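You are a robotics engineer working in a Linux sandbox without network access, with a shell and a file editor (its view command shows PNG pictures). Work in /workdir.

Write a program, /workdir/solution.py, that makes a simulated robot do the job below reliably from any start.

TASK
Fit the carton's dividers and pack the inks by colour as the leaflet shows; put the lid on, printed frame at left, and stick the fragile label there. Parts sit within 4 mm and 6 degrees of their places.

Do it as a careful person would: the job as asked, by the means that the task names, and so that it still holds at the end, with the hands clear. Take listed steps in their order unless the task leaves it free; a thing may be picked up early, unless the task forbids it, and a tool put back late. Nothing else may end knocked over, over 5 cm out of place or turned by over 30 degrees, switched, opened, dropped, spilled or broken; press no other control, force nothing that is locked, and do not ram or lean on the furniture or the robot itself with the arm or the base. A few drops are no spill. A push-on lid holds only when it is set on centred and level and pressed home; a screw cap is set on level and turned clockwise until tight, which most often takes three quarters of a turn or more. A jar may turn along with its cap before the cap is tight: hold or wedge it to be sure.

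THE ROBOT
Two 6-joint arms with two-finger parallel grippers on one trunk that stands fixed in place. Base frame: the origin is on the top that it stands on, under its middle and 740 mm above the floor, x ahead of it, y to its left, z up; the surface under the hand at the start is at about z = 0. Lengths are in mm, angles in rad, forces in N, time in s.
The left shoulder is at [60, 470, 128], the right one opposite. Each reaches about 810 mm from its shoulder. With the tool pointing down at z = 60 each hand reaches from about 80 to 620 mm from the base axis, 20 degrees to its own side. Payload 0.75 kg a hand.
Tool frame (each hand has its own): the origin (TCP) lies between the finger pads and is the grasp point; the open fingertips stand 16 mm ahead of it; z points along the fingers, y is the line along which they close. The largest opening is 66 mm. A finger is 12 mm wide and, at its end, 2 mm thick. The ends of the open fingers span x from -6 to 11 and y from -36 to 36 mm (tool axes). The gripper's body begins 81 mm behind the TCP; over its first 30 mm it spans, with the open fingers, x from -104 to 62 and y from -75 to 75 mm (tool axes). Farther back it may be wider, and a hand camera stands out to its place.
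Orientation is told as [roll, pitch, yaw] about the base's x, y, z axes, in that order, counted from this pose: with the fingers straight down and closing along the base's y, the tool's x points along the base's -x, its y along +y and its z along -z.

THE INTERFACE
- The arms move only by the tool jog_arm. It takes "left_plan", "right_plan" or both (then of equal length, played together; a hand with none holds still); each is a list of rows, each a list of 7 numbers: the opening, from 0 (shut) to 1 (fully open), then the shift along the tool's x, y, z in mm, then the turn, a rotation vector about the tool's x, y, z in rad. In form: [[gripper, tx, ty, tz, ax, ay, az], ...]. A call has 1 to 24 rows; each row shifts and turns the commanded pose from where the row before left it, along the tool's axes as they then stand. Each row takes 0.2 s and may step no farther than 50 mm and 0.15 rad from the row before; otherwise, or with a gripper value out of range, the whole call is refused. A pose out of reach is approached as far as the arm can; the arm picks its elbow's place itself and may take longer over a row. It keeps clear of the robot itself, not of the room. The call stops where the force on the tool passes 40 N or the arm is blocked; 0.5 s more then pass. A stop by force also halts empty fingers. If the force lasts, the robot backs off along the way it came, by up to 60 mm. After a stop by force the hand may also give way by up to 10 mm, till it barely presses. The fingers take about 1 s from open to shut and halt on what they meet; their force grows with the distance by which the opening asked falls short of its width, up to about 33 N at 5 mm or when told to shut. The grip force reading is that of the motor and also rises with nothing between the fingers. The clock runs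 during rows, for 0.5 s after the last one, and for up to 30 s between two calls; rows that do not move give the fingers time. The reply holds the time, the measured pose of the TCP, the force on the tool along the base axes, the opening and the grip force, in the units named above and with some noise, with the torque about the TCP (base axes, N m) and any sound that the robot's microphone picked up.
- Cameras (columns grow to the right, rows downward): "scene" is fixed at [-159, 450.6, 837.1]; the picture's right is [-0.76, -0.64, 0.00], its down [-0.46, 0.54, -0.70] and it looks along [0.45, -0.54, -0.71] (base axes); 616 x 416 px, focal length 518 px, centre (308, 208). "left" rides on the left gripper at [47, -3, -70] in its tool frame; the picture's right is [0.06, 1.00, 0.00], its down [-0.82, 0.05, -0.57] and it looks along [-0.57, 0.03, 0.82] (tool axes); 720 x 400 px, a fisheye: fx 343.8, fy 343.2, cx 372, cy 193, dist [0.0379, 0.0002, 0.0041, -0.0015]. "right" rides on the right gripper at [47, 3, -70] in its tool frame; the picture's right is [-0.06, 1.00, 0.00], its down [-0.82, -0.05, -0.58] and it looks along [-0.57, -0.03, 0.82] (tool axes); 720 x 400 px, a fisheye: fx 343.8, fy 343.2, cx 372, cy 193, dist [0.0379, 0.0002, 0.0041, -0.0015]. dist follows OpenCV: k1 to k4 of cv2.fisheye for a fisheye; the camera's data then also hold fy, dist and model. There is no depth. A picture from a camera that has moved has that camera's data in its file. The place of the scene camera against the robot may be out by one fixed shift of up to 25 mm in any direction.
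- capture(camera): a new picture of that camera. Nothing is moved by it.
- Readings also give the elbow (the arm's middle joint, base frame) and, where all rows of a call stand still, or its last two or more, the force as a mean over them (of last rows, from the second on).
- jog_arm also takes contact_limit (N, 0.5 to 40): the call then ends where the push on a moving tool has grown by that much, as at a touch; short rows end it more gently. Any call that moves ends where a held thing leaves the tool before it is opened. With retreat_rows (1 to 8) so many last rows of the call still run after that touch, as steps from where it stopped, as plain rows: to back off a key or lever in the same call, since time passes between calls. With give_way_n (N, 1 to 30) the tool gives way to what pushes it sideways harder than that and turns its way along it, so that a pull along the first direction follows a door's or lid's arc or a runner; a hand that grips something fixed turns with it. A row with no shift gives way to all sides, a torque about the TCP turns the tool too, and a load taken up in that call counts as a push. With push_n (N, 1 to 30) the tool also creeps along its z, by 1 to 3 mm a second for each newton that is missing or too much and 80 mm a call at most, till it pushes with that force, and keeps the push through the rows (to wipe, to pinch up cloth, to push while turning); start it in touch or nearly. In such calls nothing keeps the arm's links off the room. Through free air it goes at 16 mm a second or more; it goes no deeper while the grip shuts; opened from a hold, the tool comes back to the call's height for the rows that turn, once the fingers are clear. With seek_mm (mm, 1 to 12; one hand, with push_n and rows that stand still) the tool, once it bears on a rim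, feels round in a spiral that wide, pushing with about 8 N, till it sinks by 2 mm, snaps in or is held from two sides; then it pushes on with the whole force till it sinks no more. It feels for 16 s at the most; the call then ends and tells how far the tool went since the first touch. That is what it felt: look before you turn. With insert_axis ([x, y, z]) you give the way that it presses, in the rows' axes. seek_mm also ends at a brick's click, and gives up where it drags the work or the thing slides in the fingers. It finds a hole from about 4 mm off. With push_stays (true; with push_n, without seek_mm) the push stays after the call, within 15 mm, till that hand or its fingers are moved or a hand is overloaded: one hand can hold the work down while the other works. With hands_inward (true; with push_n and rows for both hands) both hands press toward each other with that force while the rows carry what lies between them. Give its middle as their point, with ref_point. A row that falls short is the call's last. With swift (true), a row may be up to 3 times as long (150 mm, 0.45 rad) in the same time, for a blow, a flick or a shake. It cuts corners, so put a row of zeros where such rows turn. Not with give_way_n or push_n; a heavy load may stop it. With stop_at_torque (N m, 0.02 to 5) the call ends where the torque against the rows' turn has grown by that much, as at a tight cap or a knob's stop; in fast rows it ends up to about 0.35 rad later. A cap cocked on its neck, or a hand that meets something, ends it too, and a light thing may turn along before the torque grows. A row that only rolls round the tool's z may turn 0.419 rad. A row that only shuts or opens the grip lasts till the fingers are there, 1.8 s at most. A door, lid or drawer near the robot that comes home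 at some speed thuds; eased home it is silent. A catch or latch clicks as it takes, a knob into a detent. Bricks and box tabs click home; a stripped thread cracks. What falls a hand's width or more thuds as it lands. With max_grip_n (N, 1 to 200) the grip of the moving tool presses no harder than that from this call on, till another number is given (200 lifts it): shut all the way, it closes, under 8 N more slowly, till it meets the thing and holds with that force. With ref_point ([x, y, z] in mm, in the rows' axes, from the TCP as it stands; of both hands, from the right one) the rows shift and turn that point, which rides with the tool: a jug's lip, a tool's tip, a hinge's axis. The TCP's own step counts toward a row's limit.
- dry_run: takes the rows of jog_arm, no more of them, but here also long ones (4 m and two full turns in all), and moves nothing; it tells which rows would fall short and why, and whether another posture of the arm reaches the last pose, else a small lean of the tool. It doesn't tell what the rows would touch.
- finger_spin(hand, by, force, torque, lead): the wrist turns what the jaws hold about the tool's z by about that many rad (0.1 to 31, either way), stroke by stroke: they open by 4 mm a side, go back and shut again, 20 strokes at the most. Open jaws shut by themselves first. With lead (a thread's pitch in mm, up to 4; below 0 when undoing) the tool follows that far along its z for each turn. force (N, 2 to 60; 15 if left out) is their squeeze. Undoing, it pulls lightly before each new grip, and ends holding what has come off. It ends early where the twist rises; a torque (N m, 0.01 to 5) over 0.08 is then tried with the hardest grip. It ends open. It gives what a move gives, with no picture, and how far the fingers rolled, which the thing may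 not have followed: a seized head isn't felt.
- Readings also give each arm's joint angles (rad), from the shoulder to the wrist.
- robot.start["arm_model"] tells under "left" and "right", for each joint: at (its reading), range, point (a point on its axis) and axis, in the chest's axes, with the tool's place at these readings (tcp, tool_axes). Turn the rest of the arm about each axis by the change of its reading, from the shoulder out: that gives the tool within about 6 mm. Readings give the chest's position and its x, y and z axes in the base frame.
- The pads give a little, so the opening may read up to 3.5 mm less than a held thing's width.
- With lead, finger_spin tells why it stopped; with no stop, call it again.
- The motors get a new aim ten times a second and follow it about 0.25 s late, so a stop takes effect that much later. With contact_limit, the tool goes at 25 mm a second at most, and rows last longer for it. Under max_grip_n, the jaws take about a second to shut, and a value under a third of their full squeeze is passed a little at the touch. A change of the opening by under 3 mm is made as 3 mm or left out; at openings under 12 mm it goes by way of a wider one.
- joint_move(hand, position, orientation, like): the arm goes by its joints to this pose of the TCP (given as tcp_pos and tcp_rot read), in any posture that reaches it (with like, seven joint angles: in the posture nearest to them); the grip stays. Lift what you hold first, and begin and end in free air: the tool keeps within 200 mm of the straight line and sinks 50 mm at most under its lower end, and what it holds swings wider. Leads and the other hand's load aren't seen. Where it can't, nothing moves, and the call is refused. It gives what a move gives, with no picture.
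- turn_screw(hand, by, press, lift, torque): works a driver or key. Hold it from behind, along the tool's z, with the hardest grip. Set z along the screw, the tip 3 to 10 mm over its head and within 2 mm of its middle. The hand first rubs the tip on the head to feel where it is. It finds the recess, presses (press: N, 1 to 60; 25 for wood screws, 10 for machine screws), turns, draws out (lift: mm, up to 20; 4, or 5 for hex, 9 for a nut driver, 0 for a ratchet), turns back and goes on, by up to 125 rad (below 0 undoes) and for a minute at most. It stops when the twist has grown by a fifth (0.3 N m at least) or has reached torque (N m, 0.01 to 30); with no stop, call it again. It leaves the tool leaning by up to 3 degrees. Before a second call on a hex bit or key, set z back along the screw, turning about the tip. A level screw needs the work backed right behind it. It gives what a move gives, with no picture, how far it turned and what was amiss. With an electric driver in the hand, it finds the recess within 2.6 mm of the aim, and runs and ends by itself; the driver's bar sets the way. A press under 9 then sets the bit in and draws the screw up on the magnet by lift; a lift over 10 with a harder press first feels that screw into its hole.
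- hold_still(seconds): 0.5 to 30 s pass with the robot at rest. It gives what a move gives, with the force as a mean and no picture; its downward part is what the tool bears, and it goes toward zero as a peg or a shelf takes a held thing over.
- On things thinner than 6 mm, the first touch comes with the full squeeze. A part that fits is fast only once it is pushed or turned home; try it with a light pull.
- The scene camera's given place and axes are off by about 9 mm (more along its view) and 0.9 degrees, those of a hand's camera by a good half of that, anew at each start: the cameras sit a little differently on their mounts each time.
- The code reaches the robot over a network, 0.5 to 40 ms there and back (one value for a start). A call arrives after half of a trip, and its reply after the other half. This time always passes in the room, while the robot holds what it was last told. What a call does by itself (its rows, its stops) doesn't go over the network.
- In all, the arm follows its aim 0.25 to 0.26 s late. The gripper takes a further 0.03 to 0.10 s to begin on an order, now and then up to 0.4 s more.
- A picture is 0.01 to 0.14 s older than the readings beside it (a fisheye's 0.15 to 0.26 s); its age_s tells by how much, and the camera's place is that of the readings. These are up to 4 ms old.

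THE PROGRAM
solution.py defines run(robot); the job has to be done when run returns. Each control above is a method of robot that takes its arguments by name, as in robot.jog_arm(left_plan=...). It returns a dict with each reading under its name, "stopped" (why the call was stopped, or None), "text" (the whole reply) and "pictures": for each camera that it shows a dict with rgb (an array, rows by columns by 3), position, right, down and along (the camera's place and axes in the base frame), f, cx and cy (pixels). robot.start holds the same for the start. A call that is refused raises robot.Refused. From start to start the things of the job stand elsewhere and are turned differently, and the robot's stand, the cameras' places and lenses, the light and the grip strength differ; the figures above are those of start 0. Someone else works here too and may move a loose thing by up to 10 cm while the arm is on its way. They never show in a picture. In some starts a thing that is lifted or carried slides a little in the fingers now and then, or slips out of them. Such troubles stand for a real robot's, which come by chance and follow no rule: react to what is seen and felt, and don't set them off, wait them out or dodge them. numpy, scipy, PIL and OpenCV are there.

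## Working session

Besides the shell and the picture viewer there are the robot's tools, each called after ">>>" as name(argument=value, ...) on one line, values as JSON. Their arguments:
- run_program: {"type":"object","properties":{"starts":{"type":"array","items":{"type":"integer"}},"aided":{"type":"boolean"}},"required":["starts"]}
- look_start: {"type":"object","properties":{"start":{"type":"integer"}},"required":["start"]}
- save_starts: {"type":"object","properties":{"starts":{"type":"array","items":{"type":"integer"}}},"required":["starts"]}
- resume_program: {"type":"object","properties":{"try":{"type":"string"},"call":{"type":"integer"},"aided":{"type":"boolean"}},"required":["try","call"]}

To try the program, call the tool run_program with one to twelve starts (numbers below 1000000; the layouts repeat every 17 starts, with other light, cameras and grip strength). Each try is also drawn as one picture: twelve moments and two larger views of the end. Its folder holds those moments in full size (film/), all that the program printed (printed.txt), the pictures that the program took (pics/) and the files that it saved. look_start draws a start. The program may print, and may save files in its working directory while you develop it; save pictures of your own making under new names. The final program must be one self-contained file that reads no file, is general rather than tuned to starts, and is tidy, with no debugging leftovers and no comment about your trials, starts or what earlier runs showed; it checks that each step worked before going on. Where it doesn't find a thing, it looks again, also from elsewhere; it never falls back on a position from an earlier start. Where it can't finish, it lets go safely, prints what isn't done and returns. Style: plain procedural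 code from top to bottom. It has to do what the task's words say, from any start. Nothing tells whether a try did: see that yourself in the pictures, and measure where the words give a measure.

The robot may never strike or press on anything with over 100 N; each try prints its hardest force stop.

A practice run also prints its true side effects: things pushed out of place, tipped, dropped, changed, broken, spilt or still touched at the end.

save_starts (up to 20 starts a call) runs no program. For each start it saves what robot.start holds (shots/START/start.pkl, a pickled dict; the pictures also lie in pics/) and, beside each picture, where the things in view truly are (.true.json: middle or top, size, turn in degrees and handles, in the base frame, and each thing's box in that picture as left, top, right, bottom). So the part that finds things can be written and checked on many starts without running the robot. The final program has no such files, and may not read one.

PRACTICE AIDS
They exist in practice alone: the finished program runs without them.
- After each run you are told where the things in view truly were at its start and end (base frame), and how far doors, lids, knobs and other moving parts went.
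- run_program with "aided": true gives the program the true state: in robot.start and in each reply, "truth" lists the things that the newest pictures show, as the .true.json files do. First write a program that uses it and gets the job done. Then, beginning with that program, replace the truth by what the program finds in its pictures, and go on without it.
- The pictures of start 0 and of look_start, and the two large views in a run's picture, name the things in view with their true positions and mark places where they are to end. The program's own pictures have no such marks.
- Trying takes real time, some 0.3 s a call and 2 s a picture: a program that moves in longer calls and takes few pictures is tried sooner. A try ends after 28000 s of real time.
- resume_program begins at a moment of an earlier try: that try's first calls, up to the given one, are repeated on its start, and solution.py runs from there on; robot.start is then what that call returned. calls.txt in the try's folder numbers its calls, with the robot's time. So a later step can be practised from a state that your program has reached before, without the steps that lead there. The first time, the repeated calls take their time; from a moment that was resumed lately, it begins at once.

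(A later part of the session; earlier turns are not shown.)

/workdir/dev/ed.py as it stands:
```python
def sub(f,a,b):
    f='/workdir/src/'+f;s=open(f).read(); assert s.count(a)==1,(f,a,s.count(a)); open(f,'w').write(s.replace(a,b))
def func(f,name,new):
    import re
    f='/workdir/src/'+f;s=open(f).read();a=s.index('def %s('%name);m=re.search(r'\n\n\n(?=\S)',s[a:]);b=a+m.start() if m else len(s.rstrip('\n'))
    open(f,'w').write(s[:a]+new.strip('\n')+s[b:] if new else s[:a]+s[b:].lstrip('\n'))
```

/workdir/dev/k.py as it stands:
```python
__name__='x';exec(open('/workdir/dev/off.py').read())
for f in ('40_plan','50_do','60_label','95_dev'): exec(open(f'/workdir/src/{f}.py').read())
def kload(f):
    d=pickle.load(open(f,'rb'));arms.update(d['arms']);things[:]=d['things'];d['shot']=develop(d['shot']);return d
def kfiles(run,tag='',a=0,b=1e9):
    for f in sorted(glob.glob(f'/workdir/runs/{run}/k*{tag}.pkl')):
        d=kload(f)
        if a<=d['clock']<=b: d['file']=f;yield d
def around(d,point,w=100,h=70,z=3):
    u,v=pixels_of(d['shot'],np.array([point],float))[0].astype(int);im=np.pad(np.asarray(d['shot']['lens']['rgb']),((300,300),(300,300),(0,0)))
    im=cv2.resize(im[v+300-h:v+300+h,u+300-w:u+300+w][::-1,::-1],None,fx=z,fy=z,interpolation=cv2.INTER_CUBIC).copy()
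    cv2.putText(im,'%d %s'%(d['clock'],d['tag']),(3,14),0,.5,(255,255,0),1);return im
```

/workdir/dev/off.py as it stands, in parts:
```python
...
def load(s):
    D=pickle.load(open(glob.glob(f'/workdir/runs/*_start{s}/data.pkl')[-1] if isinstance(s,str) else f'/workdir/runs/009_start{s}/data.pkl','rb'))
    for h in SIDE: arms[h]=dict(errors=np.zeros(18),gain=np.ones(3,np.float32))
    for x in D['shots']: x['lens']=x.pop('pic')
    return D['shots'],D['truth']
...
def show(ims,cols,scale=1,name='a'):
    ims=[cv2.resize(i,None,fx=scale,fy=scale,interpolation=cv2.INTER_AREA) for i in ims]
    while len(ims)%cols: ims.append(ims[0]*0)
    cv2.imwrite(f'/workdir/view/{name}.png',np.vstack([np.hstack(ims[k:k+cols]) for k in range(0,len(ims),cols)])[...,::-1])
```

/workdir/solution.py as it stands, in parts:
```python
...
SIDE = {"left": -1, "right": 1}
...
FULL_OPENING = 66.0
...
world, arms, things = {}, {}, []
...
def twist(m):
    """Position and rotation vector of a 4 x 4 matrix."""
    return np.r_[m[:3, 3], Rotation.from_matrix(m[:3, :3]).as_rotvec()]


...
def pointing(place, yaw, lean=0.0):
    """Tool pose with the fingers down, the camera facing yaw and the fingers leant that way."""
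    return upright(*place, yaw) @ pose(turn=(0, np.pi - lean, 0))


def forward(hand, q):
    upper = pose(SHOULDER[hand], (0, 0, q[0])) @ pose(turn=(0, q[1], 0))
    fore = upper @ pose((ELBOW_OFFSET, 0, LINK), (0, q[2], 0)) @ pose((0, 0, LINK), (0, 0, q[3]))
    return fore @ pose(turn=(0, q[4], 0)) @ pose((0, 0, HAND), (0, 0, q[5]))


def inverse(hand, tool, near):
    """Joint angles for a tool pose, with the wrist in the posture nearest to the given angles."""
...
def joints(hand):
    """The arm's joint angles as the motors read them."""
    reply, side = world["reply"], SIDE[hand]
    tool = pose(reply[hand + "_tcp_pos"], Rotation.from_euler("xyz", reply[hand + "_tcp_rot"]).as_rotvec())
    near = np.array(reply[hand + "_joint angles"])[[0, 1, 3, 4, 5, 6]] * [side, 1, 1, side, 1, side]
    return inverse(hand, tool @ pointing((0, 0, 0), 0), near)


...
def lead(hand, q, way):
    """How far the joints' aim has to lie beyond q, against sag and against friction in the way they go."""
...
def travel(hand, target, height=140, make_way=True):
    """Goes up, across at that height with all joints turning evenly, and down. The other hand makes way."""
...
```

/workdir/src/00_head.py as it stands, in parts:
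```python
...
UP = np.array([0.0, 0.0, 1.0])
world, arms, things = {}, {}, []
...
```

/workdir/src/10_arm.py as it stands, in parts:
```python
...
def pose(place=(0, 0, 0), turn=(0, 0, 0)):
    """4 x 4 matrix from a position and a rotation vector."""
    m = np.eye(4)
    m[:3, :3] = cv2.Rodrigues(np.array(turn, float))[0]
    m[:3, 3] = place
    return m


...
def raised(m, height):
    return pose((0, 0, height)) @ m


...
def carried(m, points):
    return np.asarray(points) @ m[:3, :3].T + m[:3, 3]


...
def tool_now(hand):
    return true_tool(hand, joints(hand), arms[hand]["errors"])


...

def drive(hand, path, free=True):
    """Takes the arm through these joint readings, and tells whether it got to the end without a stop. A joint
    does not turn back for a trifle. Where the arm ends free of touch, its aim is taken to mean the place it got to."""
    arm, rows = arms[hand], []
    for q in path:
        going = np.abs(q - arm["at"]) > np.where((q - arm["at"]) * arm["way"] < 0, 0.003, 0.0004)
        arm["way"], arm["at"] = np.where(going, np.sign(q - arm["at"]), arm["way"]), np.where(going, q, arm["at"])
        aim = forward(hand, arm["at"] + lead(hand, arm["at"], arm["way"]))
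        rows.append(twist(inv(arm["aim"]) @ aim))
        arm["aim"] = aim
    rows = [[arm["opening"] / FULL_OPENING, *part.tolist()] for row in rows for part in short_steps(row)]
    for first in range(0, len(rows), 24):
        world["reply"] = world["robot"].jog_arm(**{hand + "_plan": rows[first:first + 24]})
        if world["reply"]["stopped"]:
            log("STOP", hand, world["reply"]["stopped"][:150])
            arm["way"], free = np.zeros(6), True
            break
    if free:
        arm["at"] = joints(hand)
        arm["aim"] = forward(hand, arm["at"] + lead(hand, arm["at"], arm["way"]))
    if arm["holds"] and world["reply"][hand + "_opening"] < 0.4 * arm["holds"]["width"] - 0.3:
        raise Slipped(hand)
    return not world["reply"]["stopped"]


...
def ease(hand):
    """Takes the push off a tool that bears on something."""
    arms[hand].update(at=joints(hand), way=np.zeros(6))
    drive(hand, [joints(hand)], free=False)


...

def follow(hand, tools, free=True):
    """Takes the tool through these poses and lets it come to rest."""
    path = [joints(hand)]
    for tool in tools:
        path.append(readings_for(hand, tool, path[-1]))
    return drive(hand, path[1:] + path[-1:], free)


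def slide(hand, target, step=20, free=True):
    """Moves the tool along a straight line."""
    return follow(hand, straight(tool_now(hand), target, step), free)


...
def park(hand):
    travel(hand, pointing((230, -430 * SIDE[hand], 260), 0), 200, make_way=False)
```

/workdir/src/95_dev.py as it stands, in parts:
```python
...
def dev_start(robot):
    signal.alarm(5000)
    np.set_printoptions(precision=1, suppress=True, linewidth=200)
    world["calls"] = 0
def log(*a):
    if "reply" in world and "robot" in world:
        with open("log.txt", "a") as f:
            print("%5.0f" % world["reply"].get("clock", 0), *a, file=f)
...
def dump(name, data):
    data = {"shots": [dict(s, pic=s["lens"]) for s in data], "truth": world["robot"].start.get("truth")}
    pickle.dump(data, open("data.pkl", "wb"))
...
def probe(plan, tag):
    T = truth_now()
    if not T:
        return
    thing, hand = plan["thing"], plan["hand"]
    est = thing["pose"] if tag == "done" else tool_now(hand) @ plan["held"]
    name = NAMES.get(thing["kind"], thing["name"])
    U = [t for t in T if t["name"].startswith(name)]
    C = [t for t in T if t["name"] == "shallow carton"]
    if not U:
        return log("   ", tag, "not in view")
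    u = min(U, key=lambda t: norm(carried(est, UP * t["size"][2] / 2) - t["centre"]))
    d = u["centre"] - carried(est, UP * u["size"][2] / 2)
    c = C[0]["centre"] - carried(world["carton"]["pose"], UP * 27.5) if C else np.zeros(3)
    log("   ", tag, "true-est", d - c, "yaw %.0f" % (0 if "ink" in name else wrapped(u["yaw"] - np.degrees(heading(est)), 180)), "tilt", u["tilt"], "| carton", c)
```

```bash
cd /workdir; cat > dev/x5.py <<'E'

def run(robot):
    dev_start(robot); world.update(robot=robot, reply=robot.start)
    for hand in SIDE:
        arms[hand] = {"errors": np.zeros(18), "way": np.zeros(6), "opening": FULL_OPENING, "holds": None}
        arms[hand].update(at=joints(hand), aim=forward(hand, joints(hand) + lead(hand, joints(hand), 0)))
    hand = "left"
    travel(hand, pointing((270, 10, 190), 0), make_way=False)
    def step(d, n=1, hold=0):
        q0 = joints(hand); T0 = forward(hand, q0); c0 = arms[hand]["aim"]
        a = inverse(hand, c0, q0); rows = []
        for k in range(n):
            c1 = forward(hand, a + np.array(d) * (k + 1) / n / 1000); rows.append([1.0, *twist(inv(c0) @ c1).tolist()]); c0 = c1
        arms[hand]["aim"] = c0
        world["reply"] = robot.jog_arm(left_plan=rows + [[1.0, 0, 0, 0, 0, 0, 0]] * hold)
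        return (joints(hand) - q0) * 1000
    for name, d, n, hold in (("q0 3", (3, 0, 0, 0, 0, 0), 1, 0), ("q0 -3 hold", (-3, 0, 0, 0, 0, 0), 1, 3), ("q2 4", (0, 0, 4, 0, 0, 0), 1, 0), ("q2 -4 n4", (0, 0, -4, 0, 0, 0), 4, 0),
                             ("all 4", (4, 4, 4, 0, -4, 0), 1, 0), ("all -8 n3", (-8, -8, -8, 0, 8, 0), 3, 0), ("q1 12", (0, 12, 0, 0, 0, 0), 2, 0), ("q1 -12", (0, -12, 0, 0, 0, 0), 2, 0)):
        R = np.array([step(d, n, hold) for _ in range(10 if max(map(abs, d)) < 10 else 6)])
        log("X", name)
        for j in (0, 1, 2, 4): log("X  q%d" % j, " ".join("%5.1f" % v for v in R[:, j]))
    log(world["reply"]["text"][:600])
E
cat src/[0-8]*.py src/95_dev.py dev/x5.py > solution.py
```

```text
(no output)
```

>>> run_program(starts=[17])

```text
start 17: the program ran to its end; ended at 72 s after 73 calls; force stops 0; side effects: none; picture: runs/021_start17/film.png
truly, at the start (base frame, mm): shallow carton middle [272.0, -87.0, 31.0], turned -169.0 degrees; long divider middle [372.0, 235.0, 29.0], turned -90.0 degrees; short divider middle [334.0, 235.0, 29.0], turned -90.0 degrees; short divider middle [296.0, 235.0, 29.0], turned -90.0 degrees; short divider middle [258.0, 235.0, 29.0], turned -90.0 degrees; red ink bottle middle [299.0, -437.0, 39.0], turned 81.0 degrees; yellow ink bottle middle [173.0, -299.0, 39.0], turned -73.0 degrees; green ink bottle middle [92.0, -43.0, 39.0], turned 1.0 degrees; blue ink bottle middle [489.0, -151.0, 39.0], turned -26.0 degrees; green ink bottle middle [281.0, -265.0, 39.0], turned 112.0 degrees; blue ink bottle middle [388.0, -255.0, 39.0], turned 129.0 degrees; red ink bottle middle [225.0, -364.0, 39.0], turned -95.0 degrees; yellow ink bottle middle [494.0, -350.0,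 39.0], turned -168.0 degrees; carton lid middle [585.0, 292.0, 38.0], turned -162.0 degrees; fragile label middle [442.0, -12.0, 75.0], turned -86.0 degrees; label feeder middle [488.0, -9.0, 38.0], turned -86.0 degrees
truly, at the end (base frame, mm): shallow carton middle [272.0, -87.0, 31.0], turned -169.0 degrees; long divider middle [372.0, 235.0, 29.0], turned -90.0 degrees; short divider middle [334.0, 235.0, 29.0], turned -90.0 degrees; short divider middle [296.0, 235.0, 29.0], turned -90.0 degrees; short divider middle [258.0, 235.0, 29.0], turned -90.0 degrees; red ink bottle middle [299.0, -437.0, 39.0], turned 81.0 degrees; yellow ink bottle middle [173.0, -299.0, 39.0], turned -73.0 degrees; green ink bottle middle [92.0, -43.0, 39.0], turned 1.0 degrees; blue ink bottle middle [489.0, -151.0, 39.0], turned -26.0 degrees; green ink bottle middle [281.0, -265.0, 39.0], turned 112.0 degrees; blue ink bottle middle [388.0, -255.0, 39.0], turned 129.0 degrees; red ink bottle middle [225.0, -364.0, 39.0], turned -95.0 degrees; yellow ink bottle middle [494.0, -350.0, 39.0], turned -168.0 degrees; carton lid middle [585.0, 292.0, 38.0], turned -162.0 degrees; fragile label middle [442.0, -12.0, 75.0], turned -86.0 degrees; label feeder middle [488.0, -9.0, 38.0], turned -86.0 degrees
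```

```bash
cd /workdir; grep " X" $(ls -d runs/*_start17 | tail -1)/log.txt | cut -c9-170
```

```text
q0 3
 q0  -0.3   0.6   2.4   0.5   2.6   3.1   3.1   6.9   0.0   3.3
 q1   0.2  -0.9   1.1  -0.4  -0.9  -0.1   0.4   0.6  -1.4   0.9
 q2   0.0   1.2  -2.0   0.4   1.9  -0.5  -4.0  -1.7   1.7  -0.3
 q4  -0.2   1.4  -1.9   1.8  -1.0   0.6   9.0  -2.6  -6.5   2.0
q0 -3 hold
 q0   0.8  -0.1   1.0  -0.6  -3.5  -2.8  -2.8  -3.4  -3.0  -3.4
 q1  -0.6  -0.6  -0.4  -1.1   0.2  -1.0  -0.3   0.9  -2.4   1.0
 q2   0.3   0.7   0.4   0.9  -0.7   0.7  -0.4  -1.5   3.3  -2.1
 q4   0.3  -0.1   0.9   0.2   0.5   0.3   0.8   0.6  -1.0   1.0
q2 4
 q0   0.3  -1.1  -0.4  -0.4  -0.5  -0.0   0.3  -0.2  -0.4   0.5
 q1  -1.5   0.9  -0.0  -1.1  -0.8  -1.1  -0.7   0.4  -1.6   1.0
 q2   9.6   8.2   0.5   6.6  10.0   1.8   0.9   3.0   3.4  -1.7
 q4  -9.9  -3.6   9.8  -7.7  -6.1  -0.8   7.8  -3.4   3.1   3.3
q2 -4 n4
 q0  -0.2  -0.2  -1.0  -0.0   1.0  -1.2   0.1  -0.1   0.5  -0.5
 q1  -0.2  -1.2   1.0  -0.5   0.9   0.2  -3.0   0.5   1.4  -0.4
 q2  -0.1   1.3  -2.1  -3.9  -3.6  -7.4   4.6  -8.2  -6.7  -0.2
 q4   0.2  -0.2  -0.6   2.6  -4.1   8.1  -8.7   7.7  -6.2   2.5
all 4
 q0   0.7   0.3   4.6   5.9   5.4   1.9   5.9   2.4   2.8   3.9
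 q1  -0.2  -0.6   1.0   0.1   0.9   9.9   0.7   4.4   1.5   3.1
 q2   0.0   0.3   7.7   0.4   2.6   0.3   1.8   6.3   5.1   4.4
 q4  -3.4  -2.4  -9.6   0.3  -7.9   5.8  -7.5  -5.7  -6.6  -2.6
all -8 n3
 q0   0.1  -5.1  -8.6  -4.8  -7.8  -8.4  -6.7  -9.3  -6.6  -8.1
 q1   1.4  -0.0   0.7  -6.9 -10.5  -8.2  -4.7  -9.8  -4.9  -7.3
 q2  -1.9  -7.6  -6.8  -8.4  -2.4  -6.6 -14.6  -6.3 -14.4 -10.6
 q4  11.2   9.5   7.5   8.1   6.1   6.3  13.4   3.4  11.1  10.8
q1 12
 q0  -3.8   1.2  -0.9   0.5  -1.1  -0.8
 q1   0.9  -1.6   6.9   8.1  11.1  15.0
 q2  -3.6   2.8   2.9  -0.5   0.7  -2.2
 q4   3.3  -8.0   1.9  -5.0  -0.1   6.4
q1 -12
 q0  -0.1   0.2  -0.1  -0.5  -0.2  -0.3
 q1   1.9   1.0  -6.5 -15.1 -15.9 -10.4
 q2   0.9  -2.4  -7.2   1.0   6.0   1.6
 q4   3.0  -4.0   7.0  -1.5  -5.3   1.2
```

```bash
cd /workdir
python3 - <<'E'
exec(open('dev/ed.py').read())
sub('10_arm.py','''def drive(hand, path, free=True):
    """Takes the arm through these joint readings, and tells whether it got to the end without a stop. A joint
    does not turn back for a trifle. Where the arm ends free of touch, its aim is taken to mean the place it got to."""''','''def drive(hand, path, learn=1.0):
    """Takes the arm through these joint readings, and tells whether it got to the end without a stop. A joint
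    does not turn back for a trifle. The share learn of the miss at the end is allowed for from then on."""''')
sub('10_arm.py','''arm["way"], free = np.zeros(6), True''','''arm["way"], learn = np.zeros(6), 1.0''')
sub('10_arm.py','''    if free:
        arm["at"] = joints(hand)
        arm["aim"] = forward(hand, arm["at"] + lead(hand, arm["at"], arm["way"]))
''','''    arm["at"] = arm["at"] + learn * (joints(hand) - arm["at"])
    arm["aim"] = forward(hand, arm["at"] + lead(hand, arm["at"], arm["way"]))
''')
sub('10_arm.py','[joints(hand)], free=False)','[joints(hand)], 0)')
sub('10_arm.py','def follow(hand, tools, free=True)','def follow(hand, tools, learn=1.0)')
sub('10_arm.py','path[1:] + path[-1:], free)','path[1:] + path[-1:], learn)')
sub('10_arm.py','step=20, free=True)','step=20, learn=1.0)')
sub('10_arm.py','target, step), free)','target, step), learn)')
E
cat > dev/x5.py <<'E'

def run(robot):
    dev_start(robot); world.update(robot=robot, reply=robot.start)
    for hand in SIDE:
        arms[hand] = {"errors": np.zeros(18), "way": np.zeros(6), "opening": FULL_OPENING, "holds": None}
        arms[hand].update(at=joints(hand), aim=forward(hand, joints(hand) + lead(hand, joints(hand), 0)))
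    rng = np.random.default_rng(1); out = []
    for hand in SIDE:
        for k in range(6):
            T = pointing((rng.uniform(240, 290), rng.uniform(-60, 60), 160), rng.choice([0, SIDE[hand] * 1.57]), rng.choice([0, 0.2]))
            for name, gain, rows in (("g.5", 0.5, 3), ("g1", 1, 3), ("g0", 0, 3), ("g.5r1", 0.5, 1), ("g.3", 0.3, 3)):
                travel(hand, pose((*rng.uniform(-60, 60, 2) - (0, 80 * SIDE[hand]), 70)) @ T, 200)
                travel(hand, raised(T, 48), 215); E = [(tool_now(hand) - raised(T, 48))[:3, 3]]
                for z in (36, 24, 12, 0):
                    follow(hand, [raised(T, z + 12 * j / rows) for j in range(rows - 1, -1, -1)], gain); E.append((tool_now(hand) - raised(T, z))[:3, 3])
                out.append((hand, name, np.array(E)))
        park(hand)
    pickle.dump(out, open("out.pkl", "wb"))
E
cat src/[0-8]*.py src/95_dev.py dev/x5.py > solution.py
```

```text
(no output)
```

>>> run_program(starts=[19,21])

```text
start 19: the program ran to its end; ended at 555 s after 362 calls; force stops 0; side effects: none; picture: runs/022_start19/film.png
truly, at the start (base frame, mm): shallow carton middle [307.0, -188.0, 31.0], turned -165.0 degrees; long divider middle [372.0, 135.0, 29.0], turned -90.0 degrees; short divider middle [334.0, 135.0, 29.0], turned -90.0 degrees; short divider middle [296.0, 135.0, 29.0], turned -90.0 degrees; short divider middle [258.0, 135.0, 29.0], turned -90.0 degrees; red ink bottle middle [288.0, -421.0, 39.0], turned -151.0 degrees; yellow ink bottle middle [246.0, -500.0, 39.0], turned -158.0 degrees; green ink bottle middle [359.0, -421.0, 39.0], turned -98.0 degrees; blue ink bottle middle [506.0, -436.0, 39.0], turned 61.0 degrees; green ink bottle middle [507.0, -237.0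, 39.0], turned 24.0 degrees; blue ink bottle middle [324.0, -343.0, 39.0], turned 92.0 degrees; red ink bottle middle [129.0, -315.0, 39.0], turned -104.0 degrees; yellow ink bottle middle [148.0, -130.0, 39.0], turned 62.0 degrees; carton lid middle [586.0, 238.0, 38.0], turned -29.0 degrees; fragile label middle [448.0, -121.0, 75.0], turned -89.0 degrees; corner post middle [515.0, 438.0, 50.0], turned -90.0 degrees
truly, at the end (base frame, mm): shallow carton middle [307.0, -188.0, 31.0], turned -165.0 degrees; long divider middle [372.0, 135.0, 29.0], turned -90.0 degrees; short divider middle [334.0, 135.0, 29.0], turned -90.0 degrees; short divider middle [296.0, 135.0, 29.0], turned -90.0 degrees; short divider middle [258.0, 135.0, 29.0], turned -90.0 degrees; red ink bottle middle [288.0, -421.0, 39.0], turned -151.0 degrees; yellow ink bottle middle [246.0, -500.0, 39.0], turned -158.0 degrees; green ink bottle middle [359.0, -421.0, 39.0], turned -98.0 degrees; blue ink bottle middle [506.0, -436.0, 39.0], turned 61.0 degrees; green ink bottle middle [507.0, -237.0, 39.0], turned 24.0 degrees; blue ink bottle middle [324.0, -343.0, 39.0], turned 92.0 degrees; red ink bottle middle [129.0, -315.0, 39.0], turned -104.0 degrees; yellow ink bottle middle [148.0, -130.0, 39.0], turned 62.0 degrees; carton lid middle [586.0, 238.0, 38.0], turned -29.0 degrees; fragile label middle [448.0, -121.0, 75.0], turned -89.0 degrees; desk clock middle [295.0, 372.0, 38.0], turned -180.0 degrees

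start 21: the program ran to its end; ended at 562 s after 363 calls; force stops 0; side effects: none; picture: runs/022_start21/film.png
truly, at the start (base frame, mm): shallow carton middle [284.0, 28.0, 31.0], turned -165.0 degrees; long divider middle [372.0, 285.0, 29.0], turned -90.0 degrees; short divider middle [334.0, 285.0, 29.0], turned -90.0 degrees; short divider middle [296.0, 285.0, 29.0], turned -90.0 degrees; short divider middle [258.0, 285.0, 29.0], turned -90.0 degrees; red ink bottle middle [388.0, -250.0, 39.0], turned -117.0 degrees; yellow ink bottle middle [287.0, -161.0, 39.0], turned 123.0 degrees; green ink bottle middle [119.0, -17.0, 39.0], turned -29.0 degrees; blue ink bottle middle [450.0, -134.0, 39.0], turned 81.0 degrees; green ink bottle middle [477.0, 132.0, 39.0], turned -70.0 degrees; blue ink bottle middle [171.0, -109.0, 39.0], turned -1.0 degrees; red ink bottle middle [207.0, -270.0, 39.0], turned -163.0 degrees; yellow ink bottle middle [300.0, -368.0, 39.0], turned -92.0 degrees; carton lid middle [467.0, 335.0, 38.0], turned -91.0 degrees; fragile label middle [430.0, 12.0, 75.0], turned -92.0 degrees; label feeder middle [476.0, 10.0, 38.0], turned -92.0 degrees
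truly, at the end (base frame, mm): shallow carton middle [284.0, 28.0, 31.0], turned -165.0 degrees; long divider middle [372.0, 285.0, 29.0], turned -90.0 degrees; short divider middle [334.0, 285.0, 29.0], turned -90.0 degrees; short divider middle [296.0, 285.0, 29.0], turned -90.0 degrees; short divider middle [258.0, 285.0, 29.0], turned -90.0 degrees; red ink bottle middle [388.0, -250.0, 39.0], turned -117.0 degrees; yellow ink bottle middle [287.0, -161.0, 39.0], turned 123.0 degrees; green ink bottle middle [119.0, -17.0, 39.0], turned -29.0 degrees; blue ink bottle middle [450.0, -134.0, 39.0], turned 81.0 degrees; green ink bottle middle [477.0, 132.0, 39.0], turned -70.0 degrees; blue ink bottle middle [171.0, -109.0, 39.0], turned -1.0 degrees; red ink bottle middle [207.0, -270.0, 39.0], turned -163.0 degrees; yellow ink bottle middle [300.0, -368.0, 39.0], turned -92.0 degrees; carton lid middle [467.0, 335.0, 38.0], turned -91.0 degrees; fragile label middle [430.0, 12.0, 75.0], turned -92.0 degrees; desk clock middle [295.0, 522.0, 38.0], turned -180.0 degrees
```

```bash
cd /workdir; python3 - <<'E'
import pickle,glob,numpy as np
np.set_printoptions(precision=2,suppress=True,linewidth=200)
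O=sum([pickle.load(open(f,'rb')) for f in glob.glob('runs/022_*/out.pkl')],[])
for n in ("g0","g.3","g.5","g1","g.5r1"):
    E=np.array([e for h,m,e in O if m==n]);print(n,len(E),'rms xy',np.sqrt((E[...,:2]**2).mean((0,2))),'max',abs(E[...,:2]).max((0,2)),'z',E[...,2].mean(0))
E
```

```text
g0 24 rms xy [2.66 1.46 1.47 1.64 1.66] max [10.06  3.38  3.88  3.98  4.28] z [ 1.6  -1.52 -2.21 -2.15 -2.17]
g.3 24 rms xy [2.59 1.43 1.33 1.3  1.29] max [7.36 4.17 2.87 3.21 4.07] z [ 1.88 -1.33 -1.57 -0.73 -0.83]
g.5 24 rms xy [2.25 1.37 1.4  1.   0.99] max [7.96 3.48 4.28 3.21 2.29] z [ 1.7  -1.55 -1.77 -0.85 -0.15]
g1 24 rms xy [2.47 1.39 1.09 1.09 0.87] max [7.86 3.07 3.01 2.66 2.42] z [ 1.6  -2.18 -0.62 -0.38  0.4 ]
g.5r1 24 rms xy [2.69 1.66 1.31 0.9  1.05] max [8.06 4.17 3.22 2.02 3.11] z [ 2.26 -2.71 -1.87 -0.68 -0.5 ]
```

```bash
cd /workdir; f(){ echo "== $1"; awk -v a=$2 -v b=$3 '$1>=a && $1<=b' runs/018_start$1/log.txt | grep -v "before" | sed 's/  */ /g; s/true-est//; s/array//; s/ | carton.*//' | cut -c1-110; }; f 23 385 432; f 30 510 528; for s in 17 26 28 23 20; do echo "== $s"; grep -A7 "hover label" runs/018_start$s/log.txt | grep -v refresh | sed 's/  */ /g; s/true-est//; s/array//; s/ | carton.*//' | cut -c1-100 | head -5; done; cat > dev/y4.py <<'E'
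exec(open('/workdir/dev/k.py').read())
ims=[]
for d in kfiles('018_start23','',385,416):
    if d['thing']['kind']=='bottle' or d['tag']=='watch': ims.append(around(d,carried(d['thing']['pose'],UP*70),80,60,2.3))
for d in kfiles('018_start30','',518,560):
    ims.append(around(d,carried(things[1]['pose'],UP*50),80*2,60*2,1.15))
show(ims[:8],4,1)
E
python3 dev/y4.py
```

```text
== 23
 390 refresh carton ['0.94'] moved 0.1
 390 done  [2.1 2.1 0.5] yaw 0 tilt 0
 390 seated 1.00 [ 1.4 0.7 2.2 -0.1 1.1 -0. ]
 393 refresh blue ink ['1.00'] moved 0.5
 396 hover blue ink ('1.00 1.00', ([-1. , 0.3, 0.3]))
 400 take blue ink right mark 18 lean 0.4 22.2 [ 0.6 -0. 0.4]
 406 refresh carton ['0.84', '0.85'] moved 0.8
 406 over  [-0.2 -3.3 -2.8] yaw 0 tilt 1
 410 lower e0 [0.6 0.2 0.4] end [ 0.5 4.3 14.2] height 45.7
 411 BLOCKED blue ink
 414 refresh carton ['0.87'] moved 0.9
 414 over  [-0.8 -4.6 -1.2] yaw 0 tilt 7
 421 lower e0 [-0.3 -0. -2.2] end [ 0.2 5. 13.9] height 45.4
 422 BLOCKED blue ink
 425 refresh carton ['0.89'] moved 0.7
 425 over  [-1.3 -5.5 -1.5] yaw 0 tilt 9
 431 lower e0 [-0.2 -0.2 -0.8] end [ 0.8 6.3 13.1] height 44.6
 432 BLOCKED blue ink
== 30
 514 take green ink right mark 20 lean 0.2 21.8 [ 0. -0. -15.6]
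 522 refresh carton ['0.77', '0.77'] moved 0.4
 522 over  [ -7.3 -12.4 3.7] yaw 0 tilt 19
 527 STOP right stopped in row 4 (right hand): the held thing left the tool; the commanded pose is now the mea
 527 SLIPPED green ink
 527 T shallow carton [265.0, -52.0, 30.0] -89.0 0
 527 T long divider [265.0, -51.0, 30.0] -89.0 1
 527 T short divider [266.0, -97.0, 30.0] 3.0 0
 527 T short divider [265.0, -52.0, 30.0] 0.0 3
 527 T short divider [264.0, -6.0, 30.0] 0.0 0
 527 T red ink bottle [258.0, -385.0, 39.0] 129.0 0
 527 T yellow ink bottle [288.0, -120.0, 46.0] 114.0 0
 527 T green ink bottle [248.0, -65.0, 71.0] -28.0 97
 527 T blue ink bottle [289.0, -29.0, 46.0] -122.0 0
 527 T green ink bottle [287.0, 18.0, 46.0] -3.0 0
 527 T blue ink bottle [242.0, -121.0, 46.0] -152.0 0
 527 T red ink bottle [287.0, -73.0, 46.0] 46.0 0
 527 T yellow ink bottle [157.0, -96.0, 39.0] 80.0 0
 527 T carton lid [569.0, 191.0, 38.0] -165.0 0
 527 T fragile label [443.0, -251.0, 75.0] -87.0 0
 527 T label feeder [489.0, -249.0, 38.0] -87.0 0
== 17
 716 hover label ('1.00 1.00', ([-1.8, 0.1, -0.4]))
 726 take label right mark -2 lean 1.4 0.0 [0.6 0. 0.2]
 728 lifted  [-22.7 1.6 -71.2] yaw 9 tilt 74
 752 down  [ 109.4 -90.4 -100.2] yaw 69 tilt 74
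 752 pin gap 18.764833989288555
== 26
 662 hover label ('1.00 1.00', ([ 2.1, -0.5, 0.1]))
 672 take label left mark 7 lean 1.4 0.0 [ 0.7 -0. 0.4]
 674 lifted  [ -44.8 7.5 -109.5] yaw 0 tilt 176
 686 down  [139.2 11.9 -84.6] yaw -9 tilt 176
 686 pin gap 15.436159456924393
== 28
 658 hover label ('1.00 1.00', ([-1.3, 1.4, -0.3]))
 667 take label right mark 5 lean 1.4 0.0 [ 0.4 -0. 0.1]
 669 lifted  [ 2.6 -0.1 -37.5] yaw -1 tilt 1
 685 down  [ 181.8 -149.1 -10.8] yaw -1 tilt 1
 685 pin gap 16.028294953977785
== 23
 741 hover label ('1.00 1.00', ([-1.1, 0.2, -0. ]))
 749 take label right mark 4 lean 1.4 0.6 [-0.1 0. 0.1]
 751 lifted  [-2.1 -2.6 0.4] yaw -0 tilt 12
 768 down  [-1.6 0.9 9.9] yaw 3 tilt 19
 768 pin gap 15.74686930899373
== 20
 726 hover label ('1.00 1.00', ([ 0.3, 0.8, -0.4]))
 732 take label right mark 5 lean 1.4 0.2 [0.6 0. 0.8]
 734 lifted  [-2.7 -5.3 0.4] yaw -1 tilt 12
 753 down  [ 1. -2.2 9.8] yaw 2 tilt 20
 753 pin gap 15.614201067846999Traceback (most recent call last):
  File "/workdir/dev/y4.py", line 6, in <module>
    ims.append(around(d,carried(things[1]['pose'],UP*50),80*2,60*2,1.15))
               ~~~~~~^^^^^^^^^^^^^^^^^^^^^^^^^^^^^^^^^^^^^^^^^^^^^^^^^^^
  File "<string>", line 11, in around
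cv2.error: OpenCV(4.12.0) /io/opencv/modules/imgproc/src/resize.cpp:4208: error: (-215:Assertion failed) !ssize.empty() in function 'resize'
```

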